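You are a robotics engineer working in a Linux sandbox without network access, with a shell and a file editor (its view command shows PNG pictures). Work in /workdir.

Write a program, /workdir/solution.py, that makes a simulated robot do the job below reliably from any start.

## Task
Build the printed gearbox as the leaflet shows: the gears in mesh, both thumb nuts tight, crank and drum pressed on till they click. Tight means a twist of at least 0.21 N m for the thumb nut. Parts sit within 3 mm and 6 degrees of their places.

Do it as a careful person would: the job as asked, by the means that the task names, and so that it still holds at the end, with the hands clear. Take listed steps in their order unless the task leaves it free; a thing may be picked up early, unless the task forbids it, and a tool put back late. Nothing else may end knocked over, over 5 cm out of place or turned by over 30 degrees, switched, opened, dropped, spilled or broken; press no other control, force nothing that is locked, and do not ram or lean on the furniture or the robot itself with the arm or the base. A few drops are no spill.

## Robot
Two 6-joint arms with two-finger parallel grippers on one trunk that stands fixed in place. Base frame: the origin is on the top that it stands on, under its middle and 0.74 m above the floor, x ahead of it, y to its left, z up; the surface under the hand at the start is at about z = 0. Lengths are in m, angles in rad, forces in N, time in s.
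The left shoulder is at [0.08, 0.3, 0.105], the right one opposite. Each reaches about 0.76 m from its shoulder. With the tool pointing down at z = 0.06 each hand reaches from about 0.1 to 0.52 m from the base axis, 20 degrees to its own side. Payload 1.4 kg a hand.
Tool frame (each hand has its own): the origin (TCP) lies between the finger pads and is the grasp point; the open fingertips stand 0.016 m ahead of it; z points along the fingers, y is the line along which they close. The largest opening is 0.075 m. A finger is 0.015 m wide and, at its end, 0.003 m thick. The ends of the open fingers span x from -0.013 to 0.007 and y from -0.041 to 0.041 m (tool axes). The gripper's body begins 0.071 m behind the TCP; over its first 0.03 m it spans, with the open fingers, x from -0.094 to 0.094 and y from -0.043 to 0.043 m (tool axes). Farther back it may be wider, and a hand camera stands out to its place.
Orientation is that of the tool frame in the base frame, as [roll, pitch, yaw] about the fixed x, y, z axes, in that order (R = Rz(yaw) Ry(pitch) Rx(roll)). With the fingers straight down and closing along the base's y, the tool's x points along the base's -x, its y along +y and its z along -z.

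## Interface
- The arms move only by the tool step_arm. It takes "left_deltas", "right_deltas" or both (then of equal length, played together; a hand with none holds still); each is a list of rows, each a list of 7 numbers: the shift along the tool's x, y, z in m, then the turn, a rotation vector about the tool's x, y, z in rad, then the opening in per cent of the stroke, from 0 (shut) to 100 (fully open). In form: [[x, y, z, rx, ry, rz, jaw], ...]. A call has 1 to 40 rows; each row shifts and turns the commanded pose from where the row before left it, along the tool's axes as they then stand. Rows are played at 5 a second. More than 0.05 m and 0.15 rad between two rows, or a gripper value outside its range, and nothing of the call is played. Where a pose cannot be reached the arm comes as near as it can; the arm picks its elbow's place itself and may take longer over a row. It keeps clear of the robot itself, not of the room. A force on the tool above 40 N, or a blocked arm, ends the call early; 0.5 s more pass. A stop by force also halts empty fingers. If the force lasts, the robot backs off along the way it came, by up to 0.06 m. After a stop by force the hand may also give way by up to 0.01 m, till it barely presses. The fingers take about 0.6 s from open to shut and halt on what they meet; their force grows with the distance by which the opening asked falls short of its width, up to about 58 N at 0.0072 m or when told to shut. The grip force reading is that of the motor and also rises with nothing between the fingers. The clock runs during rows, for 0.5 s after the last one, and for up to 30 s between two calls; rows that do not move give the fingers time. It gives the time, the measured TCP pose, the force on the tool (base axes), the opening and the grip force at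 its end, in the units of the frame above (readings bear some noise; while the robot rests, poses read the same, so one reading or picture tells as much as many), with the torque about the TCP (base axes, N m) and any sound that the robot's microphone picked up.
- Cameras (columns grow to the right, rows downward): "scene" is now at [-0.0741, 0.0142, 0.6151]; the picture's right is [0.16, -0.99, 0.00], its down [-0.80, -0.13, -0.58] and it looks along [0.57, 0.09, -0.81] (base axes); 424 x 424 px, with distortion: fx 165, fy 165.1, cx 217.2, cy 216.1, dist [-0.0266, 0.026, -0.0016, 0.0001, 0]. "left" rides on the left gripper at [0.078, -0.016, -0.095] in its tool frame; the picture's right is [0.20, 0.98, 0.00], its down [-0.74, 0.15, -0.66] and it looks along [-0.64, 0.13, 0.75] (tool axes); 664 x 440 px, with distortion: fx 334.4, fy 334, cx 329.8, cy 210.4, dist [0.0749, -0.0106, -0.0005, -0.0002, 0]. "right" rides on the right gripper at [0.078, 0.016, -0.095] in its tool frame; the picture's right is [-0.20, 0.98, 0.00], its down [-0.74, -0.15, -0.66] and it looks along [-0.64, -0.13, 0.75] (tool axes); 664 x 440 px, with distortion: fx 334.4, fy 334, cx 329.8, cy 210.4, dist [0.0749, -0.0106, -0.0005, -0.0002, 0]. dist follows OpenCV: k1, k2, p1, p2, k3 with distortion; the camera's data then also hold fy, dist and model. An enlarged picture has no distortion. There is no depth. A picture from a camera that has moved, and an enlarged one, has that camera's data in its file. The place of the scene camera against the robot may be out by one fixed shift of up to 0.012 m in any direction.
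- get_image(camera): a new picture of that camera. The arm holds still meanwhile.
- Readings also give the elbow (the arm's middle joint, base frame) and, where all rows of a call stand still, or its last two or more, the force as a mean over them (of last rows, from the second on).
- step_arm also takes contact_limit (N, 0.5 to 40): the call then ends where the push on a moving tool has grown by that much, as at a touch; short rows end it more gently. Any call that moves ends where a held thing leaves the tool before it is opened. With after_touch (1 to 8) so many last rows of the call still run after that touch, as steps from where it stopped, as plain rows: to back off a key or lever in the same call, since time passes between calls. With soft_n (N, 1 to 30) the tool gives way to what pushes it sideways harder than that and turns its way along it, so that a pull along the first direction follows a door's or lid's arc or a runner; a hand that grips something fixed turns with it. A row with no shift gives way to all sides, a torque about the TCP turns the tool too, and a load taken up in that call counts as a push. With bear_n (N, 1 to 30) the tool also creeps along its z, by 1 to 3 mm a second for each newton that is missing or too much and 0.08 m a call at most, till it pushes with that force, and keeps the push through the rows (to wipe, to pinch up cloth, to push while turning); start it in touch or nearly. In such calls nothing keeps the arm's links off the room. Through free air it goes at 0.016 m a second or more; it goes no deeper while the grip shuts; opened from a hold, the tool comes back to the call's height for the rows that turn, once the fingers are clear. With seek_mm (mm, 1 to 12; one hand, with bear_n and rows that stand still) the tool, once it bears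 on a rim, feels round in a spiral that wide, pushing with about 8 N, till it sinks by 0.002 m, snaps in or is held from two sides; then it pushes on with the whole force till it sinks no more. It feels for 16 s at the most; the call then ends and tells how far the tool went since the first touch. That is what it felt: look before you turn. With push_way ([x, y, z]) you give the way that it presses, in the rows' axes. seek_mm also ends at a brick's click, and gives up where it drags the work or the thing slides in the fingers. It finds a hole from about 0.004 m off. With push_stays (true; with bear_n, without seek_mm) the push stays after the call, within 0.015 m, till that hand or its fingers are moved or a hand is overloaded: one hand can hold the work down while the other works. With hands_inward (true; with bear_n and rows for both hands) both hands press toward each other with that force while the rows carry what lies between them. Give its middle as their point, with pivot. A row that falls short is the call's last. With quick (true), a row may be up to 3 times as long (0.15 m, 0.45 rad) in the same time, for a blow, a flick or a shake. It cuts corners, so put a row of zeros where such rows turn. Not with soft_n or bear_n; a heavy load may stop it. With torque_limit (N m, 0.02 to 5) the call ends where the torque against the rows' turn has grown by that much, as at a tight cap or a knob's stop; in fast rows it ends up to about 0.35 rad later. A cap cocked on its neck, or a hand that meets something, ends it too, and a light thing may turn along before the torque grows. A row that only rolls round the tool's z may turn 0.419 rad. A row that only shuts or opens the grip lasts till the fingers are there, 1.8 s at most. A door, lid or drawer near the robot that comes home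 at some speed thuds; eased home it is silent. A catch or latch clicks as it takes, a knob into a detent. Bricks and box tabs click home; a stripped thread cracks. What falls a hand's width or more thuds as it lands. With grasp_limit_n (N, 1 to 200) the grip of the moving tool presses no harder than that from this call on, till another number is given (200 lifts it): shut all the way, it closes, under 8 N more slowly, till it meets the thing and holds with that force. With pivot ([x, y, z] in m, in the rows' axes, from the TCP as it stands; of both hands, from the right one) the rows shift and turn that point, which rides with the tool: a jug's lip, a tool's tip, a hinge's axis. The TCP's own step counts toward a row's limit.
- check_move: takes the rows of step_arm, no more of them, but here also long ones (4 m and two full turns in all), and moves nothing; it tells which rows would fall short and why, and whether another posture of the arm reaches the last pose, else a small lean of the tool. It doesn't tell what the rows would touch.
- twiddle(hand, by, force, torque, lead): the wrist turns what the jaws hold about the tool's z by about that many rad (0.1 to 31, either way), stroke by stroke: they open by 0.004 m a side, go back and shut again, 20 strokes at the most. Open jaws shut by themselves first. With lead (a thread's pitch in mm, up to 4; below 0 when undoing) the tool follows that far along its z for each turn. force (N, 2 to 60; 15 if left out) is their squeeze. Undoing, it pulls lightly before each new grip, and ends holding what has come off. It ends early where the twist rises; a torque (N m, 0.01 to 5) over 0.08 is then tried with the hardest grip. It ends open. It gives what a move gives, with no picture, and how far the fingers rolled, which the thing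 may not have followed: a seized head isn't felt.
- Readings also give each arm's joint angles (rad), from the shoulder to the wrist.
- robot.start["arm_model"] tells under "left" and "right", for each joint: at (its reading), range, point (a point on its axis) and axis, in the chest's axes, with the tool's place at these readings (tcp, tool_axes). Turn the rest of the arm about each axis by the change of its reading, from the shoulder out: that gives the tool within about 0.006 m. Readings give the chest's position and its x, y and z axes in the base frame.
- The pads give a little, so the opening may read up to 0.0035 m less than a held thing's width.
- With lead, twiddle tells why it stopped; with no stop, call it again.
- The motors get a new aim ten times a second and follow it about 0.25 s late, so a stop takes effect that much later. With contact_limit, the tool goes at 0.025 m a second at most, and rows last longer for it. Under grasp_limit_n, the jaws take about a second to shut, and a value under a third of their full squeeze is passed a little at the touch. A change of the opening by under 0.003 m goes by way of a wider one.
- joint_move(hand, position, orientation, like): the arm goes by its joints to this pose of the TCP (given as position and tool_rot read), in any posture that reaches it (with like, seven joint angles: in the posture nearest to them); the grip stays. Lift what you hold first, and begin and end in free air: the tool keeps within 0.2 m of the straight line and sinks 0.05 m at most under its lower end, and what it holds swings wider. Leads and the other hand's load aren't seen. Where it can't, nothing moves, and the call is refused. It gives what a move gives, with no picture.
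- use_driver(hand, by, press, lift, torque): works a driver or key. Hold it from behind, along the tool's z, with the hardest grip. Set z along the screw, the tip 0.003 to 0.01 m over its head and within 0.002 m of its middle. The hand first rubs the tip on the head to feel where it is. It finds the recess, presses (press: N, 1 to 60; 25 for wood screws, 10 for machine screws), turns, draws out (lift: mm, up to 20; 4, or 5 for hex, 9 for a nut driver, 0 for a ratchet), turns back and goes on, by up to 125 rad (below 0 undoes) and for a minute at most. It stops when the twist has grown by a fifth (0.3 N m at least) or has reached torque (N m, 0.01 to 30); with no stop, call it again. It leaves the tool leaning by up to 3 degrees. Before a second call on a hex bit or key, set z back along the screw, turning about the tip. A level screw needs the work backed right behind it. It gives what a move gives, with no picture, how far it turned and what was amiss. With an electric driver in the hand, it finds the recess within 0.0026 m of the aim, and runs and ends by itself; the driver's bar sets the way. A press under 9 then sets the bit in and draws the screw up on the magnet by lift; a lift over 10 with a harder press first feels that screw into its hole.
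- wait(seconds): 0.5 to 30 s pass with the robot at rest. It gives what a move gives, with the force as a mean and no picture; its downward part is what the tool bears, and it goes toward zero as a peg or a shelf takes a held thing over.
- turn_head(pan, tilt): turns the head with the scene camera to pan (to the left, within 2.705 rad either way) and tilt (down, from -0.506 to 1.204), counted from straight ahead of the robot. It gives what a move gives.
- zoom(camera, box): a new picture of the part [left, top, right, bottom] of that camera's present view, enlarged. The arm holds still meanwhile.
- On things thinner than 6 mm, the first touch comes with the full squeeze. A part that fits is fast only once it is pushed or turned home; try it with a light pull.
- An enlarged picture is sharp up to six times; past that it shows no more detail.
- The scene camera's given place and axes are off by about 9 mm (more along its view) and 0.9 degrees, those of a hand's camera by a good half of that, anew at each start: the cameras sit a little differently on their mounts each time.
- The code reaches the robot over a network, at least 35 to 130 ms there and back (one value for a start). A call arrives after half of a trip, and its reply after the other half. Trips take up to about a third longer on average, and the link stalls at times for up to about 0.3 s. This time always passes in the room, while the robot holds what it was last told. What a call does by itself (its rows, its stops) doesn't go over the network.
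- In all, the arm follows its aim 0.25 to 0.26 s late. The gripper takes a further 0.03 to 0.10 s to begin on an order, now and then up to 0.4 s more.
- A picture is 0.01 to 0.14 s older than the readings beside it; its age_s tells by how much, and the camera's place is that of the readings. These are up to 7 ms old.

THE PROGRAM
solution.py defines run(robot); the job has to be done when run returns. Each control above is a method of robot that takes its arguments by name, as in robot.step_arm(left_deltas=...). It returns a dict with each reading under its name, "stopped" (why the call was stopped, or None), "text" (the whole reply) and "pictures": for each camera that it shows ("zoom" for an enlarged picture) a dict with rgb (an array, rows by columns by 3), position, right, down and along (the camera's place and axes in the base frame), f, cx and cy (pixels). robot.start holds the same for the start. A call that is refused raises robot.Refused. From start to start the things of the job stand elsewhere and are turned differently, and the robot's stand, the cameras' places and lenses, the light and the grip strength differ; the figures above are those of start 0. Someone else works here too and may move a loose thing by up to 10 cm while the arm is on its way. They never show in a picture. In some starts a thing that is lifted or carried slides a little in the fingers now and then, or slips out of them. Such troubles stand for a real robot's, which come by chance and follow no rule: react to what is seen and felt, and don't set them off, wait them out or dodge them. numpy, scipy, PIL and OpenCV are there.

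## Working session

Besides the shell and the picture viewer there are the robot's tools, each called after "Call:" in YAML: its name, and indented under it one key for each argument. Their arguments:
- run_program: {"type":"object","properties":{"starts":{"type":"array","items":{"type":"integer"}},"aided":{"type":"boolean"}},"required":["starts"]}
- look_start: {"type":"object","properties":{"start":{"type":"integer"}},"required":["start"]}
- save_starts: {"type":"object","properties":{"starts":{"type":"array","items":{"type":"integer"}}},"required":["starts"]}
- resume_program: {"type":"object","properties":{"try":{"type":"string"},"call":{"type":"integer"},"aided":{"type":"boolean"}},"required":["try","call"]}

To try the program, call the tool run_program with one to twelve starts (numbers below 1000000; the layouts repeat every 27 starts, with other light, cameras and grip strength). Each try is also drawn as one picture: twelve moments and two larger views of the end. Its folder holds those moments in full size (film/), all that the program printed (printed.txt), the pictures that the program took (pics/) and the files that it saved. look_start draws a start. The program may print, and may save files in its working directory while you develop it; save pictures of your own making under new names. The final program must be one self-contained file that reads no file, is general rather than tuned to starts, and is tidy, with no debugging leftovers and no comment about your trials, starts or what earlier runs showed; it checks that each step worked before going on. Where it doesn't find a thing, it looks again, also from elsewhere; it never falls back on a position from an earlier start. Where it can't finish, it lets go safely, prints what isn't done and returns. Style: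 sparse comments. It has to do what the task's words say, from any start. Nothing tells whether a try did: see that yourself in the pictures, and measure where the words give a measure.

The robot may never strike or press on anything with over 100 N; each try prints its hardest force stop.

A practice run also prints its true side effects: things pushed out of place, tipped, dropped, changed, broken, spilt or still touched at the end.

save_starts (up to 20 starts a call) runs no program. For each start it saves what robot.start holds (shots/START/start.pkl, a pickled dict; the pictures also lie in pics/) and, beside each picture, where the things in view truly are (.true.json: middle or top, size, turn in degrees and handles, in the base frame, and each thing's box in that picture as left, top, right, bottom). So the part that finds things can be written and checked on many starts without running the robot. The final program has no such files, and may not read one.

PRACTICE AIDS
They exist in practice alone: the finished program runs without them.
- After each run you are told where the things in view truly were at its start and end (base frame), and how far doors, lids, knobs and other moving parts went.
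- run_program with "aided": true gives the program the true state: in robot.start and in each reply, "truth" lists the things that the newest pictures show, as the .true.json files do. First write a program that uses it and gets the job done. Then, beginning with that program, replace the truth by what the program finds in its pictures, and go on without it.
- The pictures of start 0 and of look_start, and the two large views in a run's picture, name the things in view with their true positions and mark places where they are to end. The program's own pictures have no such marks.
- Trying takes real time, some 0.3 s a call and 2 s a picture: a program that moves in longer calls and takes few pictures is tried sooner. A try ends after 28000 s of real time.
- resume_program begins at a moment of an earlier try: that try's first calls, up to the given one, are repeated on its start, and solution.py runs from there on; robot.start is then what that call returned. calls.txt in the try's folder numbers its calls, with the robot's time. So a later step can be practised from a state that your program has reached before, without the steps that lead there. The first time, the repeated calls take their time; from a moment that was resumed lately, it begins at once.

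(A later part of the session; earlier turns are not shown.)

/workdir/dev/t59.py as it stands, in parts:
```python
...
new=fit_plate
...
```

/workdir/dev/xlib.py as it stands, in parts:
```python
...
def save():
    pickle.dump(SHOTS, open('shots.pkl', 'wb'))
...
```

Call:
run_program:
  starts: [175,176,177,178,179,180,181,182,183,184,185,186]
  aided: false

```text
start 175: the program ran to its end; ended at 1133 s after 644 calls; force stops 0; side effects: none; picture: runs/052_start175/film.png
truly, at the start (base frame, m): gearbox base middle [0.201, 0.166, 0.033], turned -90.0 degrees; pillar middle [0.343, 0.033, 0.017], turned -118.0 degrees; pillar middle [0.281, -0.039, 0.017], turned -115.0 degrees; pillar middle [0.108, 0.111, 0.017], turned 6.0 degrees; pillar middle [0.37, 0.125, 0.017], turned -7.0 degrees; short spacer middle [0.092, -0.024, 0.006], turned -173.0 degrees; short spacer middle [0.185, -0.071, 0.006], turned 167.0 degrees; long spacer middle [0.397, 0.088, 0.011], turned -67.0 degrees; input pinion middle [-0.021, 0.303, 0.028], turned 4.0 degrees; output gear middle [0.001, 0.16, 0.017], turned -135.0 degrees; gearbox cover middle [0.309, 0.187, 0.004], turned -94.0 degrees; thumb nut middle [0.315, -0.092, 0.007], turned 57.0 degrees; thumb nut middle [0.455, 0.008, 0.007], turned -10.0 degrees; crank middle [0.385, 0.434, 0.015], turned 82.0 degrees; winding drum middle [0.343, 0.366, 0.009], turned 24.0 degrees; gearbox leaflet middle [0.529, 0.288, 0.133], turned -91.0 degrees
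truly, at the end (base frame, m): gearbox base middle [0.202, 0.166, 0.033], turned -90.0 degrees; pillar middle [0.219, 0.061, 0.029], turned 86.0 degrees; double gear middle [0.201, 0.185, 0.023], turned -163.0 degrees; double gear middle [0.202, 0.147, 0.034], turned 0.0 degrees; output gear middle [0.201, 0.109, 0.051], turned -63.0 degrees; gearbox cover middle [0.201, 0.165, 0.05], turned -90.0 degrees; thumb nut middle [0.184, 0.271, 0.061], turned 27.0 degrees; thumb nut middle [0.219, 0.061, 0.061], turned 54.0 degrees; crank middle [0.202, 0.211, 0.073], turned -90.0 degrees; winding drum middle [0.201, 0.109, 0.067], turned -27.0 degrees; burnt hot end middle [0.335, -0.265, 0.007], turned -90.0 degrees; gearbox leaflet middle [0.529, 0.288, 0.133], turned -91.0 degrees; cooling fan middle [0.345, -0.35, 0.005], turned -90.0 degrees; print head stand middle [0.215, -0.375, 0.026], turned -90.0 degrees; new hot end middle [0.205, -0.23, 0.007], turned -90.0 degrees; clamp nut middle [0.345, -0.42, 0.007], turned -90.0 degrees
The thumb nut is tight at 0.53 N m.
The thumb nut is tight at 0.57 N m.
The crank has clicked.
The winding drum has clicked.
The gearbox is built.

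start 176: the program ran to its end; ended at 1176 s after 677 calls; force stops 0; side effects: none; picture: runs/052_start176/film.png
truly, at the start (base frame, m): gearbox base middle [0.312, -0.032, 0.033], turned 82.0 degrees; pillar middle [0.23, -0.247, 0.017], turned -95.0 degrees; pillar middle [0.48, -0.239, 0.017], turned -13.0 degrees; pillar middle [0.375, -0.286, 0.017], turned -163.0 degrees; pillar middle [0.509, 0.034, 0.017], turned -132.0 degrees; short spacer middle [0.167, 0.025, 0.006], turned 55.0 degrees; short spacer middle [0.506, -0.082, 0.006], turned 155.0 degrees; long spacer middle [0.219, 0.082, 0.011], turned -172.0 degrees; double gear middle [0.132, -0.129, 0.011], turned 161.0 degrees; double gear middle [0.428, 0.377, 0.011], turned -105.0 degrees; output gear middle [0.36, 0.174, 0.017], turned 102.0 degrees; gearbox cover middle [0.441, 0.078, 0.004], turned -90.0 degrees; thumb nut middle [0.209, -0.146, 0.007], turned -85.0 degrees; thumb nut middle [0.354, -0.222, 0.007], turned 17.0 degrees; crank middle [0.354, 0.347, 0.015], turned -36.0 degrees; winding drum middle [0.186, 0.141, 0.009], turned -171.0 degrees
truly, at the end (base frame, m): gearbox base middle [0.314, -0.032, 0.033], turned 82.0 degrees; double gear middle [0.311, -0.051, 0.023], turned 112.0 degrees; double gear middle [0.316, -0.013, 0.034], turned -167.0 degrees; output gear middle [0.322, 0.024, 0.051], turned 26.0 degrees; gearbox cover middle [0.314, -0.032, 0.05], turned -98.0 degrees; thumb nut middle [0.312, 0.074, 0.061], turned 1.0 degrees; thumb nut middle [0.315, -0.139, 0.061], turned 72.0 degrees; crank middle [0.307, -0.077, 0.073], turned 81.0 degrees; winding drum middle [0.322, 0.024, 0.067], turned -125.0 degrees; new hot end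 middle [0.305, -0.33, 0.007], turned -90.0 degrees; print head stand middle [0.315, -0.475, 0.026], turned -90.0 degrees; burnt hot end middle [0.435, -0.365, 0.007], turned -90.0 degrees
Setback: the pillar is not where it was.
The thumb nut is tight at 0.53 N m.
The thumb nut is tight at 0.48 N m.
The crank has clicked.
The winding drum has clicked.
The gearbox is built.

start 177: the program ran to its end; ended at 992 s after 572 calls; force stops 0; side effects: none; picture: runs/052_start177/film.png
truly, at the start (base frame, m): gearbox base middle [0.208, 0.066, 0.033], turned 176.0 degrees; pillar middle [0.397, -0.029, 0.017], turned 53.0 degrees; pillar middle [0.38, 0.042, 0.017], turned 33.0 degrees; pillar middle [0.304, -0.107, 0.017], turned 127.0 degrees; pillar middle [0.239, -0.137, 0.017], turned -58.0 degrees; short spacer middle [0.391, -0.225, 0.006], turned 50.0 degrees; long spacer middle [0.386, 0.13, 0.011], turned -122.0 degrees; double gear middle [0.24, 0.253, 0.011], turned -78.0 degrees; double gear middle [0.392, 0.293, 0.011], turned -118.0 degrees; input pinion middle [0.319, 0.197, 0.028], turned -65.0 degrees; output gear middle [0.487, 0.263, 0.017], turned 55.0 degrees; gearbox cover middle [0.473, 0.061, 0.004], turned -87.0 degrees; thumb nut middle [0.216, -0.048, 0.007], turned -94.0 degrees; thumb nut middle [0.541, -0.133, 0.007], turned 89.0 degrees; crank middle [0.275, 0.321, 0.015], turned -23.0 degrees; winding drum middle [0.39, 0.213, 0.009], turned -21.0 degrees
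truly, at the end (base frame, m): gearbox base middle [0.208, 0.066, 0.033], turned 176.0 degrees; long spacer middle [0.152, 0.07, 0.023], turned 166.0 degrees; double gear middle [0.189, 0.067, 0.034], turned -3.0 degrees; double gear middle [0.227, 0.065, 0.023], turned -115.0 degrees; output gear middle [0.152, 0.07, 0.051], turned 121.0 degrees; gearbox cover middle [0.208, 0.066, 0.05], turned -4.0 degrees; thumb nut middle [0.314, 0.075, 0.061], turned -168.0 degrees; thumb nut middle [0.103, 0.056, 0.061], turned 97.0 degrees; crank middle [0.253, 0.063, 0.073], turned 176.0 degrees; winding drum middle [0.152, 0.07, 0.067], turned -82.0 degrees; new hot end middle [0.305, -0.28, 0.007], turned -90.0 degrees; print head stand middle [0.315, -0.425, 0.026], turned -90.0 degrees; burnt hot end middle [0.435, -0.315, 0.007], turned -90.0 degrees; cooling fan middle [0.445, -0.4, 0.005], turned -90.0 degrees
The thumb nut is tight at 0.47 N m.
The thumb nut is tight at 0.60 N m.
The crank has clicked.
The winding drum has clicked.
The gearbox is built.

start 178: the program ran to its end; ended at 1192 s after 708 calls; force stops 0; side effects: none; picture: runs/052_start178/film.png
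truly, at the start (base frame, m): gearbox base middle [0.338, 0.229, 0.033], turned -91.0 degrees; pillar middle [0.19, 0.199, 0.017], turned -113.0 degrees; pillar middle [0.43, 0.016, 0.017], turned -116.0 degrees; pillar middle [0.302, 0.061, 0.017], turned -129.0 degrees; pillar middle [0.258, 0.109, 0.017], turned 92.0 degrees; short spacer middle [0.351, 0.057, 0.006], turned -107.0 degrees; short spacer middle [0.072, 0.034, 0.006], turned -128.0 degrees; long spacer middle [0.178, 0.243, 0.011], turned -27.0 degrees; double gear middle [0.394, 0.542, 0.011], turned -35.0 degrees; input pinion middle [0.496, 0.208, 0.028], turned 111.0 degrees; output gear middle [0.332, 0.419, 0.017], turned -12.0 degrees; gearbox cover middle [0.43, 0.235, 0.004], turned -90.0 degrees; thumb nut middle [0.344, -0.01, 0.007], turned -24.0 degrees; thumb nut middle [0.496, 0.113, 0.007], turned 51.0 degrees; crank middle [0.153, 0.594, 0.015], turned -58.0 degrees; winding drum middle [0.483, 0.466, 0.009], turned -176.0 degrees
truly, at the end (base frame, m): gearbox base middle [0.337, 0.228, 0.033], turned -91.0 degrees; pillar middle [0.322, 0.333, 0.029], turned -127.0 degrees; pillar middle [0.319, 0.123, 0.029], turned -88.0 degrees; double gear middle [0.337, 0.21, 0.034], turned -75.0 degrees; double gear middle [0.338, 0.247, 0.023], turned -85.0 degrees; input pinion middle [0.338, 0.286, 0.04], turned 77.0 degrees; output gear middle [0.336, 0.171, 0.051], turned 10.0 degrees; gearbox cover middle [0.337, 0.229, 0.05], turned -91.0 degrees; thumb nut middle [0.322, 0.334, 0.061], turned -30.0 degrees; thumb nut middle [0.353, 0.123, 0.061], turned 84.0 degrees; crank middle [0.338, 0.273, 0.073], turned -91.0 degrees; winding drum middle [0.336, 0.171, 0.067], turned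 113.0 degrees; print head stand middle [0.315, -0.275, 0.026], turned -90.0 degrees; new hot end middle [0.305, -0.13, 0.007], turned -90.0 degrees; clamp nut middle [0.445, -0.32, 0.007], turned -90.0 degrees; cooling fan middle [0.445, -0.25, 0.005], turned -90.0 degrees
The thumb nut is tight at 0.49 N m.
The thumb nut is tight at 0.57 N m.
Setback: the crank slipped out of the fingers.
Setback: the fingers missed the crank.
Setback: the crank is not where it was.
Setback: the fingers missed the crank.
Setback: the crank is not where it was.
The crank has clicked.
The winding drum has clicked.
The gearbox is built.

start 179: the program ran to its end; ended at 1061 s after 631 calls; force stops 0; side effects: none; picture: runs/052_start179/film.png
truly, at the start (base frame, m): gearbox base middle [0.333, 0.082, 0.033], turned -77.0 degrees; pillar middle [0.221, -0.034, 0.017], turned -51.0 degrees; pillar middle [0.189, -0.094, 0.017], turned 14.0 degrees; pillar middle [0.311, -0.204, 0.017], turned 101.0 degrees; pillar middle [0.224, -0.188, 0.017], turned 123.0 degrees; long spacer middle [0.123, -0.165, 0.011], turned -51.0 degrees; double gear middle [0.163, 0.137, 0.011], turned -171.0 degrees; double gear middle [0.169, 0.224, 0.011], turned 140.0 degrees; input pinion middle [0.205, 0.357, 0.028], turned -63.0 degrees; output gear middle [0.31, 0.273, 0.017], turned 55.0 degrees; gearbox cover middle [0.528, -0.152, 0.004], turned 24.0 degrees; thumb nut middle [0.369, -0.159, 0.007], turned 13.0 degrees; thumb nut middle [0.268, -0.116, 0.007], turned 113.0 degrees; crank middle [0.472, 0.304, 0.015], turned 63.0 degrees; winding drum middle [0.448, 0.064, 0.009], turned -171.0 degrees; burnt hot end middle [0.435, -0.365, 0.007], turned -90.0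 degrees
truly, at the end (base frame, m): gearbox base middle [0.333, 0.082, 0.033], turned -77.0 degrees; double gear middle [0.328, 0.1, 0.023], turned -156.0 degrees; double gear middle [0.337, 0.063, 0.034], turned 88.0 degrees; output gear middle [0.345, 0.026, 0.051], turned 109.0 degrees; gearbox cover middle [0.333, 0.081, 0.05], turned 103.0 degrees; thumb nut middle [0.372, -0.017, 0.061], turned 10.0 degrees; thumb nut middle [0.293, 0.18, 0.061], turned 121.0 degrees; crank middle [0.323, 0.125, 0.073], turned -77.0 degrees; winding drum middle [0.345, 0.026, 0.067], turned -141.0 degrees; new hot end middle [0.305, -0.33, 0.007], turned -90.0 degrees; burnt hot end middle [0.435, -0.365, 0.007], turned -90.0 degrees; print head stand middle [0.315, -0.475, 0.026], turned -90.0 degrees
The thumb nut is tight at 0.51 N m.
The thumb nut is tight at 0.63 N m.
The crank has clicked.
The winding drum has clicked.
The gearbox is built.

start 180: the program ran to its end; ended at 1073 s after 614 calls; force stops 0; side effects: none; picture: runs/052_start180/film.png
truly, at the start (base frame, m): gearbox base middle [0.282, -0.03, 0.033], turned 96.0 degrees; pillar middle [0.567, -0.147, 0.017], turned -31.0 degrees; pillar middle [0.228, -0.267, 0.017], turned -148.0 degrees; pillar middle [0.263, -0.207, 0.017], turned 86.0 degrees; pillar middle [0.423, -0.271, 0.017], turned -19.0 degrees; short spacer middle [0.386, -0.205, 0.006], turned 174.0 degrees; short spacer middle [0.353, -0.259, 0.006], turned -50.0 degrees; long spacer middle [0.493, -0.193, 0.011], turned 56.0 degrees; double gear middle [0.188, 0.199, 0.011], turned 5.0 degrees; double gear middle [0.385, 0.245, 0.011], turned -60.0 degrees; input pinion middle [0.483, 0.278, 0.028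], turned 111.0 degrees; output gear middle [0.255, 0.303, 0.017], turned -95.0 degrees; gearbox cover middle [0.446, 0.021, 0.004], turned 97.0 degrees; thumb nut middle [0.13, 0.077, 0.007], turned -99.0 degrees; thumb nut middle [0.491, -0.14, 0.007], turned 40.0 degrees; crank middle [0.171, -0.006, 0.015], turned -126.0 degrees
truly, at the end (base frame, m): gearbox base middle [0.282, -0.03, 0.033], turned 96.0 degrees; pillar middle [0.288, 0.076, 0.029], turned 51.0 degrees; double gear middle [0.285, -0.049, 0.023], turned 12.0 degrees; double gear middle [0.281, -0.011, 0.034], turned -114.0 degrees; input pinion middle [0.289, -0.087, 0.04], turned 83.0 degrees; output gear middle [0.276, 0.027, 0.051], turned -158.0 degrees; gearbox cover middle [0.283, -0.029, 0.05], turned 96.0 degrees; thumb nut middle [0.311, -0.133, 0.061], turned -128.0 degrees; thumb nut middle [0.254, 0.072, 0.061], turned -16.0 degrees; crank middle [0.288, -0.074, 0.073], turned 95.0 degrees; winding drum middle [0.276, 0.027, 0.067], turned -153.0 degrees; new hot end middle [0.305, -0.33, 0.007], turned -90.0 degrees; print head stand middle [0.315, -0.475, 0.026], turned -90.0 degrees; burnt hot end middle [0.435, -0.365, 0.007], turned -90.0 degrees
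The thumb nut is tight at 0.47 N m.
The thumb nut is tight at 0.57 N m.
The crank has clicked.
The winding drum has clicked.
The gearbox is built.

start 181: the program ran to its end; ended at 1005 s after 564 calls; force stops 0; side effects: none; picture: runs/052_start181/film.png
truly, at the start (base frame, m): gearbox base middle [0.327, 0.226, 0.033], turned -94.0 degrees; pillar middle [0.105, 0.021, 0.017], turned 159.0 degrees; pillar middle [0.484, 0.057, 0.017], turned -116.0 degrees; pillar middle [0.229, 0.103, 0.017], turned 93.0 degrees; pillar middle [0.263, -0.062, 0.017], turned -24.0 degrees; short spacer middle [0.481, 0.008, 0.006], turned -95.0 degrees; short spacer middle [0.063, 0.081, 0.006], turned -35.0 degrees; long spacer middle [0.504, 0.15, 0.011], turned -99.0 degrees; double gear middle [0.113, 0.489, 0.011], turned -177.0 degrees; double gear middle [0.195, 0.227, 0.011], turned 144.0 degrees; input pinion middle [0.4, 0.392, 0.028], turned 67.0 degrees; output gear middle [0.305, 0.435, 0.017], turned -32.0 degrees; gearbox cover middle [0.447, 0.216, 0.004], turned -90.0 degrees; thumb nut middle [0.537, 0.042, 0.007], turned -160.0 degrees; thumb nut middle [0.317, -0.003, 0.007], turned -132.0 degrees; crank middle [0.471, 0.597, 0.015], turned 35.0 degrees
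truly, at the end (base frame, m): gearbox base middle [0.327, 0.226, 0.033], turned -94.0 degrees; pillar middle [0.303, 0.122, 0.029], turned 118.0 degrees; pillar middle [0.317, 0.332, 0.029], turned 16.0 degrees; long spacer middle [0.323, 0.169, 0.023], turned -39.0 degrees; double gear middle [0.326, 0.207, 0.034], turned 104.0 degrees; double gear middle [0.328, 0.245, 0.023], turned 14.0 degrees; input pinion middle [0.331, 0.283, 0.04], turned -22.0 degrees; output gear middle [0.323, 0.169, 0.051], turned -13.0 degrees; gearbox cover middle [0.327, 0.226, 0.05], turned -94.0 degrees; thumb nut middle [0.337, 0.12, 0.061], turned -134.0 degrees; thumb nut middle [0.318, 0.332, 0.061], turned -145.0 degrees; crank middle [0.33, 0.271, 0.073], turned -94.0 degrees; winding drum middle [0.323, 0.169, 0.067], turned -76.0 degrees; print head stand middle [0.315, -0.275, 0.026], turned -90.0 degrees; clamp nut middle [0.445, -0.32, 0.007], turned -90.0 degrees; new hot end middle [0.305, -0.13, 0.007], turned -90.0 degrees
The thumb nut is tight at 0.52 N m.
The thumb nut is tight at 0.51 N m.
The crank has clicked.
The winding drum has clicked.
The gearbox is built.

start 182: the program ran to its end; ended at 1139 s after 650 calls; force stops 0; side effects: none; picture: runs/052_start182/film.png
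truly, at the start (base frame, m): gearbox base middle [0.323, 0.22, 0.033], turned -83.0 degrees; pillar middle [0.411, 0.044, 0.017], turned 177.0 degrees; pillar middle [0.222, 0.232, 0.017], turned -12.0 degrees; pillar middle [0.235, 0.189, 0.017], turned 71.0 degrees; pillar middle [0.382, -0.024, 0.017], turned 46.0 degrees; short spacer middle [0.568, 0.135, 0.006], turned -116.0 degrees; long spacer middle [0.494, 0.209, 0.011], turned 11.0 degrees; double gear middle [0.202, 0.083, 0.011], turned -62.0 degrees; input pinion middle [0.375, 0.413, 0.028], turned 121.0 degrees; output gear middle [0.415, 0.513, 0.017], turned 120.0 degrees; gearbox cover middle [0.431, 0.216, 0.004], turned -90.0 degrees; thumb nut middle [0.496, 0.274, 0.007], turned 134.0 degrees; thumb nut middle [0.087, -0.027, 0.007], turned 37.0 degrees; winding drum middle [0.189, 0.305, 0.009], turned 81.0 degrees; clamp nut middle [0.445, -0.32, 0.007], turned -90.0 degrees; cooling fan middle [0.445, -0.25, 0.005], turned -90.0 degrees
truly, at the end (base frame, m): gearbox base middle [0.323, 0.219, 0.033], turned -83.0 degrees; short spacer middle [0.32, 0.238, 0.04], turned -43.0 degrees; long spacer middle [0.33, 0.163, 0.023], turned -71.0 degrees; double gear middle [0.326, 0.201, 0.034], turned -67.0 degrees; double gear middle [0.32, 0.238, 0.023], turned 139.0 degrees; input pinion middle [0.316, 0.276, 0.04], turned 85.0 degrees; output gear middle [0.33, 0.163, 0.051], turned 162.0 degrees; gearbox cover middle [0.323, 0.219, 0.05], turned -83.0 degrees; thumb nut middle [0.353, 0.118, 0.061], turned -104.0 degrees; thumb nut middle [0.293, 0.321, 0.061], turned 53.0 degrees; crank middle [0.317, 0.264, 0.073], turned -83.0 degrees; winding drum middle [0.33, 0.163, 0.067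], turned 47.0 degrees; print head stand middle [0.315, -0.275, 0.026], turned -90.0 degrees; clamp nut middle [0.445, -0.32, 0.007], turned -90.0 degrees; new hot end middle [0.305, -0.13, 0.007], turned -90.0 degrees; cooling fan middle [0.445, -0.25, 0.005], turned -90.0 degrees
Setback: the output gear does not go on.
Setback: the output gear was not well held.
The thumb nut is tight at 0.47 N m.
The thumb nut is tight at 0.50 N m.
The crank has clicked.
The winding drum has clicked.
The gearbox is built.

start 183: the program ran to its end; ended at 1086 s after 607 calls; force stops 0; side effects: none; picture: runs/052_start183/film.png
truly, at the start (base frame, m): gearbox base middle [0.268, 0.056, 0.033], turned -91.0 degrees; pillar middle [0.169, -0.045, 0.017], turned -115.0 degrees; pillar middle [0.266, -0.206, 0.017], turned 67.0 degrees; pillar middle [0.556, -0.131, 0.017], turned 33.0 degrees; pillar middle [0.49, -0.099, 0.017], turned 23.0 degrees; short spacer middle [0.354, -0.136, 0.006], turned 150.0 degrees; short spacer middle [0.172, 0.088, 0.006], turned 122.0 degrees; long spacer middle [0.21, -0.209, 0.011], turned -66.0 degrees; double gear middle [0.286, 0.31, 0.011], turned -107.0 degrees; double gear middle [0.127, 0.176, 0.011], turned 118.0 degrees; input pinion middle [0.244, 0.237, 0.028], turned -55.0 degrees; output gear middle [0.2, 0.326, 0.017], turned -69.0 degrees; gearbox cover middle [0.39, 0.137, 0.004], turned -84.0 degrees; thumb nut middle [0.195, -0.257, 0.007], turned 48.0 degrees; thumb nut middle [0.149, 0.02, 0.007], turned 136.0 degrees; crank middle [0.315, 0.382, 0.015], turned -14.0 degrees
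truly, at the end (base frame, m): gearbox base middle [0.268, 0.057, 0.033], turned -91.0 degrees; pillar middle [0.253, 0.162, 0.029], turned -102.0 degrees; double gear middle [0.269, 0.076, 0.023], turned 167.0 degrees; double gear middle [0.268, 0.038, 0.034], turned 68.0 degrees; output gear middle [0.267, 0.0, 0.051], turned 28.0 degrees; gearbox cover middle [0.269, 0.057, 0.05], turned -91.0 degrees; thumb nut middle [0.283, -0.049, 0.061], turned 113.0 degrees; thumb nut middle [0.254, 0.162, 0.061], turned 165.0 degrees; crank middle [0.269, 0.102, 0.073], turned -91.0 degrees; winding drum middle [0.267, 0.0, 0.067], turned -1.0 degrees; new hot end middle [0.255, -0.33, 0.007], turned -90.0 degrees; burnt hot end middle [0.385, -0.365, 0.007], turned -90.0 degrees; print head stand middle [0.265, -0.475, 0.026], turned -90.0 degrees; cooling fan middle [0.395, -0.45, 0.005], turned -90.0 degrees
The thumb nut is tight at 0.55 N m.
The thumb nut is tight at 0.46 N m.
The crank has clicked.
The winding drum has clicked.
The gearbox is built.

start 184: the program ran to its end; ended at 991 s after 582 calls; force stops 0; side effects: none; picture: runs/052_start184/film.png
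truly, at the start (base frame, m): gearbox base middle [0.277, 0.009, 0.033], turned -90.0 degrees; pillar middle [0.451, -0.034, 0.017], turned 46.0 degrees; pillar middle [0.374, -0.263, 0.017], turned -149.0 degrees; pillar middle [0.354, -0.196, 0.017], turned 175.0 degrees; pillar middle [0.201, 0.108, 0.017], turned 153.0 degrees; short spacer middle [0.143, -0.154, 0.006], turned -138.0 degrees; long spacer middle [0.289, -0.274, 0.011], turned -51.0 degrees; double gear middle [0.114, 0.084, 0.011], turned -135.0 degrees; double gear middle [0.244, 0.342, 0.011], turned -42.0 degrees; input pinion middle [0.214, 0.264, 0.028], turned -38.0 degrees; output gear middle [0.378, 0.272, 0.017], turned -13.0 degrees; gearbox cover middle [0.374, 0.032, 0.004], turned -86.0 degrees; thumb nut middle [0.183, -0.018, 0.007], turned 103.0 degrees; thumb nut middle [0.065, -0.076, 0.007], turned -180.0 degrees; crank middle [0.237, 0.21, 0.015], turned 166.0 degrees; winding drum middle [0.339, 0.362, 0.009], turned -53.0 degrees
truly, at the end (base frame, m): gearbox base middle [0.277, 0.009, 0.033], turned -90.0 degrees; pillar middle [0.26, -0.096, 0.029], turned -130.0 degrees; pillar middle [0.26, 0.114, 0.029], turned 82.0 degrees; double gear middle [0.277, 0.028, 0.023], turned -162.0 degrees; double gear middle [0.277, -0.01, 0.034], turned -108.0 degrees; output gear middle [0.277, -0.048, 0.051], turned -8.0 degrees; gearbox cover middle [0.277, 0.01, 0.05], turned -90.0 degrees; thumb nut middle [0.294, -0.096, 0.061], turned -16.0 degrees; thumb nut middle [0.26, 0.114, 0.061], turned -152.0 degrees; crank middle [0.277, 0.054, 0.073], turned -90.0 degrees; winding drum middle [0.277, -0.048, 0.067], turned 25.0 degrees; new hot end middle [0.255, -0.33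, 0.007], turned -90.0 degrees; burnt hot end middle [0.385, -0.365, 0.007], turned -90.0 degrees; print head stand middle [0.265, -0.475, 0.026], turned -90.0 degrees; cooling fan middle [0.395, -0.45, 0.005], turned -90.0 degrees
The thumb nut is tight at 0.49 N m.
The thumb nut is tight at 0.46 N m.
The crank has clicked.
The winding drum has clicked.
The gearbox is built.

start 185: the program ran to its end; ended at 1079 s after 624 calls; force stops 0; side effects: none; picture: runs/052_start185/film.png
truly, at the start (base frame, m): gearbox base middle [0.306, 0.003, 0.033], turned -81.0 degrees; pillar middle [0.366, -0.18, 0.017], turned -159.0 degrees; pillar middle [0.318, -0.201, 0.017], turned 99.0 degrees; pillar middle [0.494, 0.033, 0.017], turned -145.0 degrees; pillar middle [0.172, -0.185, 0.017], turned -130.0 degrees; long spacer middle [0.272, -0.157, 0.011], turned 150.0 degrees; double gear middle [0.232, 0.198, 0.011], turned 2.0 degrees; double gear middle [0.25, 0.306, 0.011], turned -10.0 degrees; input pinion middle [0.519, -0.095, 0.028], turned 152.0 degrees; output gear middle [0.425, 0.188, 0.017], turned -29.0 degrees; gearbox cover middle [0.422, 0.016, 0.004], turned -87.0 degrees; thumb nut middle [0.133, -0.005, 0.007], turned 82.0 degrees; thumb nut middle [0.39, -0.242, 0.007], turned 60.0 degrees; crank middle [0.379, 0.282, 0.015], turned -62.0 degrees; winding drum middle [0.34, 0.357, 0.009], turned 78.0 degrees; burnt hot end middle [0.435, -0.365, 0.007], turned -90.0 degrees
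truly, at the end (base frame, m): gearbox base middle [0.306, 0.003, 0.033], turned -81.0 degrees; pillar middle [0.273, 0.105, 0.029], turned -125.0 degrees; double gear middle [0.309, -0.015, 0.034], turned -84.0 degrees; double gear middle [0.303, 0.022, 0.023], turned -111.0 degrees; output gear middle [0.315, -0.053, 0.051], turned 10.0 degrees; gearbox cover middle [0.306, 0.004, 0.05], turned -81.0 degrees; thumb nut middle [0.273, 0.104, 0.061], turned 107.0 degrees; thumb nut middle [0.339, -0.098, 0.061], turned 86.0 degrees; crank middle [0.299, 0.048, 0.073], turned -81.0 degrees; winding drum middle [0.315, -0.053, 0.067], turned 159.0 degrees; new hot end middle [0.305, -0.33, 0.007], turned -90.0 degrees; burnt hot end middle [0.435, -0.365, 0.007], turned -90.0 degrees; print head stand middle [0.315, -0.475, 0.026], turned -90.0 degrees
The thumb nut is tight at 0.50 N m.
The thumb nut is tight at 0.49 N m.
The crank has clicked.
The winding drum has clicked.
The gearbox is built.

start 186: the program ran to its end; ended at 1168 s after 670 calls; force stops 0; side effects: none; picture: runs/052_start186/film.png
truly, at the start (base frame, m): gearbox base middle [0.332, -0.018, 0.033], turned -86.0 degrees; pillar middle [0.394, -0.188, 0.017], turned 161.0 degrees; pillar middle [0.421, 0.208, 0.017], turned 44.0 degrees; pillar middle [0.586, -0.093, 0.017], turned -158.0 degrees; pillar middle [0.325, -0.241, 0.017], turned -44.0 degrees; short spacer middle [0.447, -0.253, 0.006], turned 103.0 degrees; short spacer middle [0.248, -0.112, 0.006], turned 33.0 degrees; long spacer middle [0.237, 0.033, 0.011], turned -81.0 degrees; double gear middle [0.284, 0.198, 0.011], turned -111.0 degrees; double gear middle [0.364, 0.32, 0.011],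 turned -36.0 degrees; input pinion middle [0.486, 0.248, 0.028], turned 5.0 degrees; output gear middle [0.111, 0.125, 0.017], turned 120.0 degrees; gearbox cover middle [0.43, 0.035, 0.004], turned -90.0 degrees; thumb nut middle [0.234, 0.116, 0.007], turned -158.0 degrees; thumb nut middle [0.391, -0.271, 0.007], turned 60.0 degrees; crank middle [0.278, 0.337, 0.015], turned 72.0 degrees
truly, at the end (base frame, m): gearbox base middle [0.332, -0.018, 0.033], turned -86.0 degrees; pillar middle [0.322, -0.124, 0.029], turned -129.0 degrees; pillar middle [0.308, 0.085, 0.029], turned -4.0 degrees; double gear middle [0.331, 0.001, 0.023], turned 172.0 degrees; double gear middle [0.334, -0.037, 0.034], turned -107.0 degrees; input pinion middle [0.328, 0.039, 0.04], turned 46.0 degrees; output gear middle [0.336, -0.075, 0.051], turned 158.0 degrees; gearbox cover middle [0.332, -0.018, 0.05], turned -86.0 degrees; thumb nut middle [0.308, 0.086, 0.061], turned -98.0 degrees; thumb nut middle [0.356, -0.122, 0.061], turned 93.0 degrees; crank middle [0.329, 0.027, 0.073], turned -86.0 degrees; winding drum middle [0.336, -0.075, 0.067], turned 118.0 degrees; new hot end middle [0.305, -0.33, 0.007], turned -90.0 degrees; burnt hot end middle [0.435, -0.365, 0.007], turned -90.0 degrees; print head stand middle [0.315, -0.475, 0.026], turned -90.0 degrees
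The thumb nut is tight at 0.47 N m.
The thumb nut is tight at 0.49 N m.
The crank has clicked.
The winding drum has clicked.
The gearbox is built.
```

```bash
cd /workdir; cat montage.py; ls runs/052_start178 runs/052_start178/film
```

```text
import sys
from PIL import Image, ImageDraw
def montage(files, out, cols=2, scale=1.0, rot=False):
    ims=[Image.open(f).convert('RGB') for f in files]
    if rot: ims=[i.rotate(180) for i in ims]
    ims=[i.resize((int(i.width*scale),int(i.height*scale)),Image.LANCZOS) for i in ims]
    w=max(i.width for i in ims);h=max(i.height for i in ims)
    rows=(len(ims)+cols-1)//cols
    M=Image.new('RGB',(w*cols,h*rows))
    for k,i in enumerate(ims):
        d=ImageDraw.Draw(i); d.text((3,3),files[k].split('/')[-1] if 'shots' not in files[k] else files[k],fill=(255,255,0))
        M.paste(i,((k%cols)*w,(k//cols)*h))
    M.save(out)
if __name__=='__main__':
    out=sys.argv[1];cols=int(sys.argv[2]);scale=float(sys.argv[3])
    montage(sys.argv[4:],out,cols,scale)
runs/052_start178:
calls.txt
film
film.png
pics
printed.txt
solution.py

runs/052_start178/film:
00_0s.png
01_47s.png
02_104s.png
03_149s.png
04_209s.png
05_289s.png
06_359s.png
07_494s.png
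08_690s.png
09_863s.png
10_1019s.png
11_1192s.png
```

View /workdir/runs/052_start178/film.png

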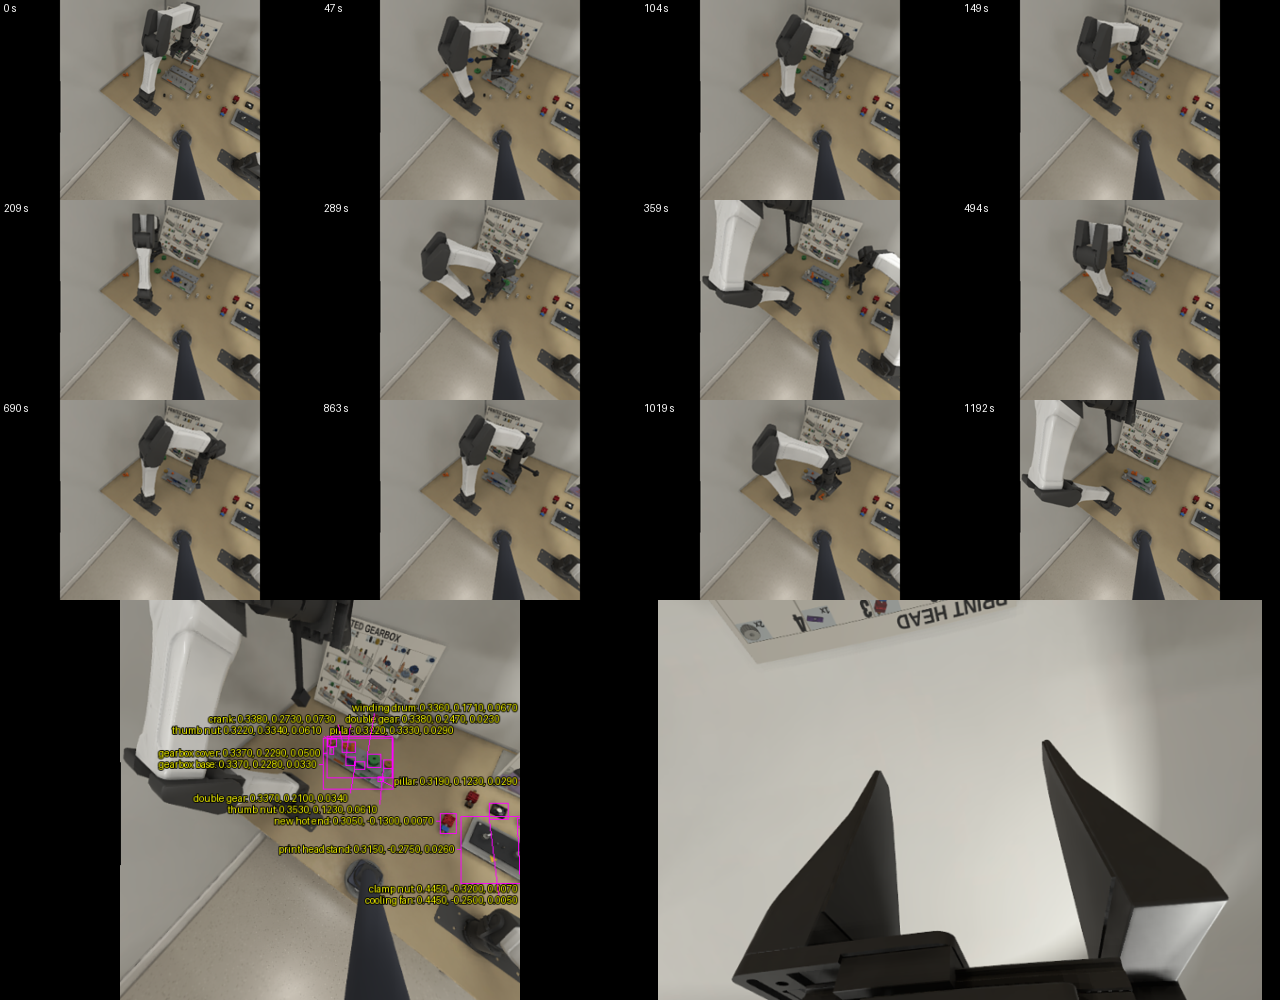

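```bash
cd /workdir && ls runs/052_start178/pics | tail -6; python3 - <<'E'
import glob
from montage import montage
from PIL import Image, ImageDraw
ims=[]
for s in range(175,187):
    f=sorted(glob.glob(f'runs/052_start{s}/pics/*.png'))[-2]
    im=Image.open(f).convert('RGB'); im=im.resize((500,int(500*im.height/im.width)),Image.LANCZOS)
    ImageDraw.Draw(im).text((3,3),f'{s} {f.split("/")[-1]}',fill=(255,255,0)); ims.append(im)
w,h=ims[0].size
M=Image.new('RGB',(3*w,4*h))
for k,i in enumerate(ims): M.paste(i,((k%3)*w,(k//3)*h))
M.save('/tmp/end052.png')
E
python3 - <<'E'
import numpy as np
# true end poses as told after run 052: base (x,y,yaw), cover, nuts, crank (x,y,yaw), drum
R={175:((202,166,-90),(201,165,-90),[(184,271),(219,61)],(202,211,-90),(201,109)),
176:((314,-32,82),(314,-32,-98),[(312,74),(315,-139)],(307,-77,81),(322,24)),
177:((208,66,176),(208,66,-4),[(314,75),(103,56)],(253,63,176),(152,70)),
178:((337,228,-91),(337,229,-91),[(322,334),(353,123)],(338,273,-91),(336,171)),
179:((333,82,-77),(333,81,103),[(372,-17),(293,180)],(323,125,-77),(345,26)),
180:((282,-30,96),(283,-29,96),[(311,-133),(254,72)],(288,-74,95),(276,27)),
181:((327,226,-94),(327,226,-94),[(337,120),(318,332)],(330,271,-94),(323,169)),
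182:((323,219,-83),(323,219,-83),[(353,118),(293,321)],(317,264,-83),(330,163)),
183:((268,57,-91),(269,57,-91),[(283,-49),(254,162)],(269,102,-91),(267,0)),
184:((277,9,-90),(277,10,-90),[(294,-96),(260,114)],(277,54,-90),(277,-48)),
185:((306,3,-81),(306,4,-81),[(273,104),(339,-98)],(299,48,-81),(315,-53)),
186:((332,-18,-86),(332,-18,-86),[(308,86),(356,-122)],(329,27,-86),(336,-75))}
for s,(b,c,n,k,d) in R.items():
    a=np.radians(b[2]); M=np.array([[np.cos(a),np.sin(a)],[-np.sin(a),np.cos(a)]]); L=lambda p:M@(np.array(p[:2])-b[:2])
    e=[np.hypot(*L(c)),*[min(np.hypot(*(L(p)-q)) for q in ((105.15,17),(-105.15,-17))) for p in n],np.hypot(*(L(k)-(-57.15+11.9,0))),np.hypot(*(L(d)-(57.15,0)))]
    print(s,np.round(e,1),'crank deg',k[2]-b[2],'cover deg',(c[2]-b[2]+90)%180-90)
E
grep -il "thud\|crack" runs/052_start*/calls.txt; grep -i "thud\|crack\|left the tool" runs/052_start*/calls.txt | cut -c1-260
```

```text
748_zoom.json
748_zoom.png
758_zoom.json
758_zoom.png
759_zoom.json
759_zoom.png
175 [1.4 1.  0.2 0.2 1. ] crank deg 0 cover deg 0
176 [0.  0.5 1.3 0.7 0.6] crank deg -1 cover deg 0
177 [0.  0.6 1.1 0.2 1. ] crank deg 0 cover deg 0
178 [1.  0.6 0.9 0.3 0.1] crank deg 0 cover deg 0
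179 [1.  1.3 0.7 1.1 0.9] crank deg 0 cover deg 0
180 [1.4 1.1 0.8 1.6 0.2] crank deg -1 cover deg 0
181 [0.  0.4 0.6 0.2 0. ] crank deg 0 cover deg 0
182 [0.  1.3 0.4 0.5 0.7] crank deg 0 cover deg 0
183 [1.  0.6 1.2 0.3 0.1] crank deg 0 cover deg 0
184 [1.  0.2 0.2 0.2 0.1] crank deg 0 cover deg 0
185 [1.  0.3 0.3 0.3 0.5] crank deg 0 cover deg 0
186 [0.  0.4 0.4 0.2 0. ] crank deg 0 cover deg 0
```

View /tmp/end052.png

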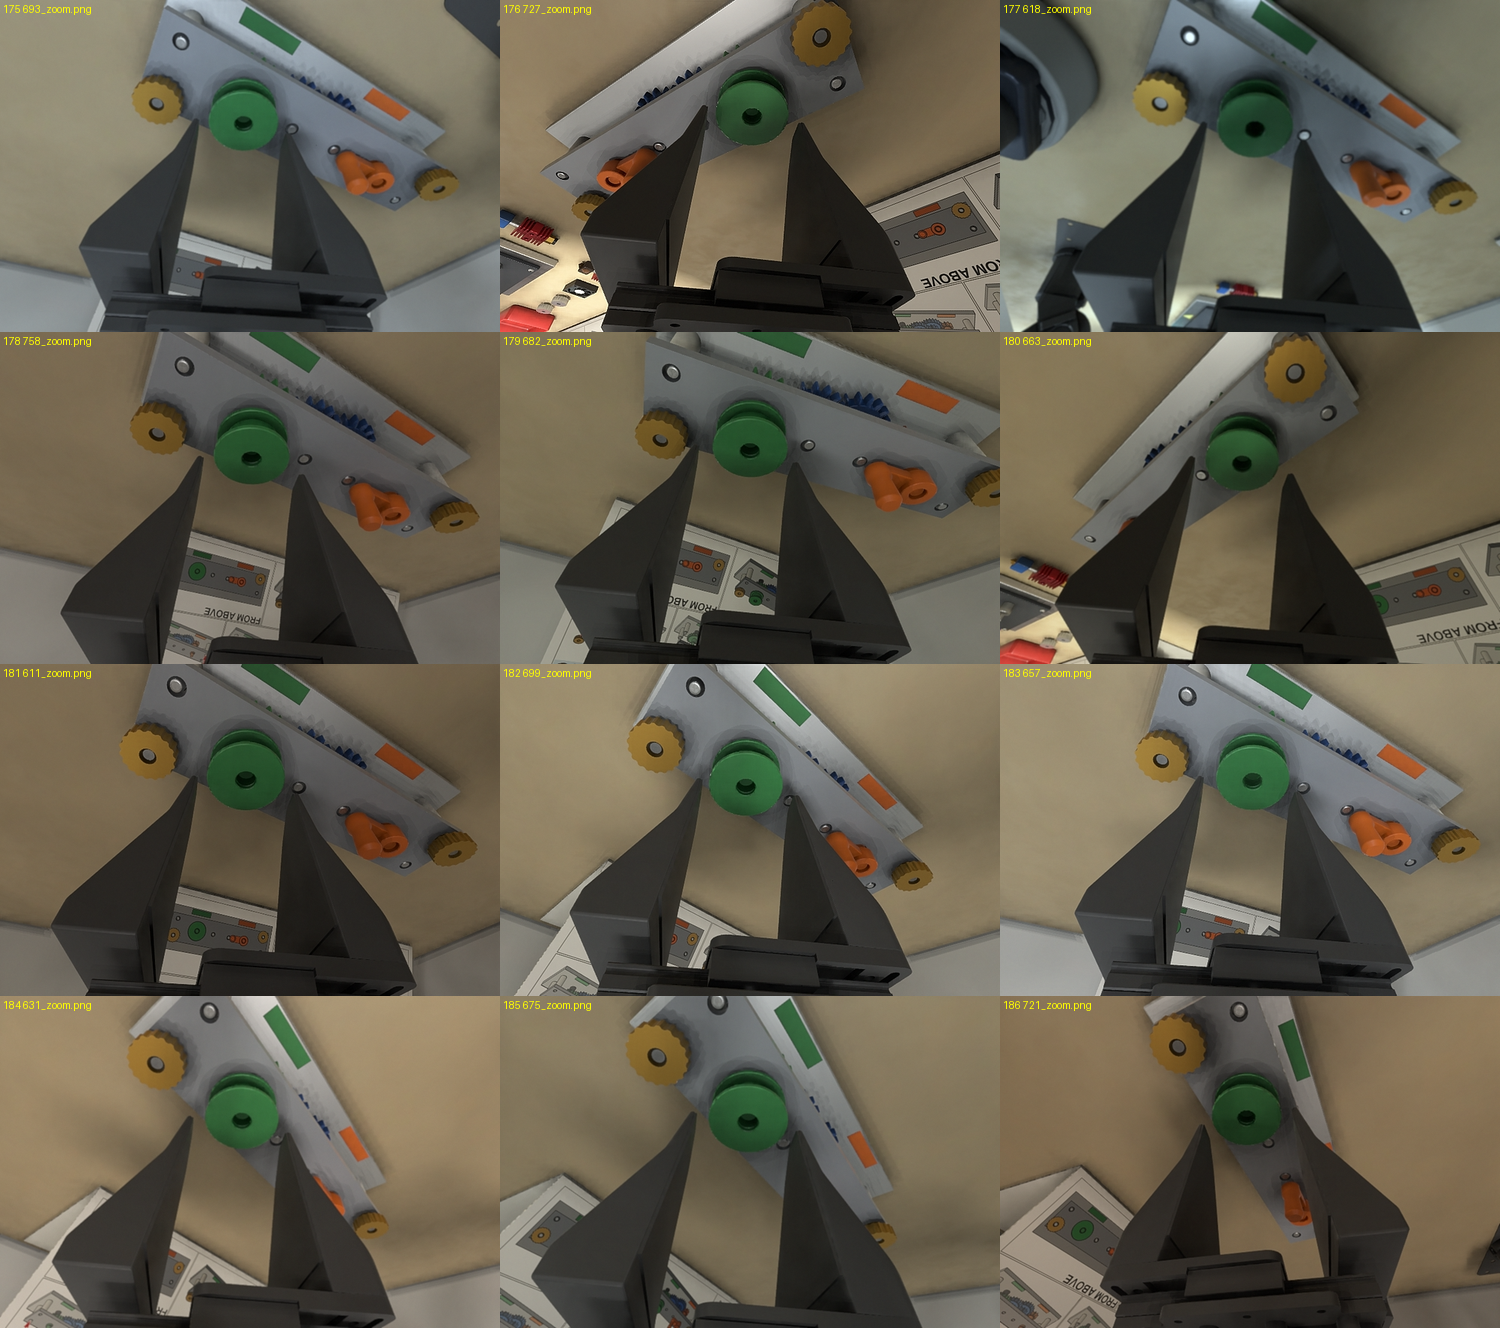

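```bash
cd /workdir; md5sum solution.py; head -3 runs/052_start178/calls.txt | cut -c1-200; grep -iv "^[0-9 ]*.*\(step_arm\|zoom\|check_move\)" runs/052_start178/calls.txt | cut -c1-160 | head
```

```text
47b0a1f302b40d9f28b3c1864650a926  solution.py
1 3.9 s step_arm
2 7.5 s step_arm
3 7.6 s zoom
413 664.5 s joint_move
510 905.2 s joint_move
```

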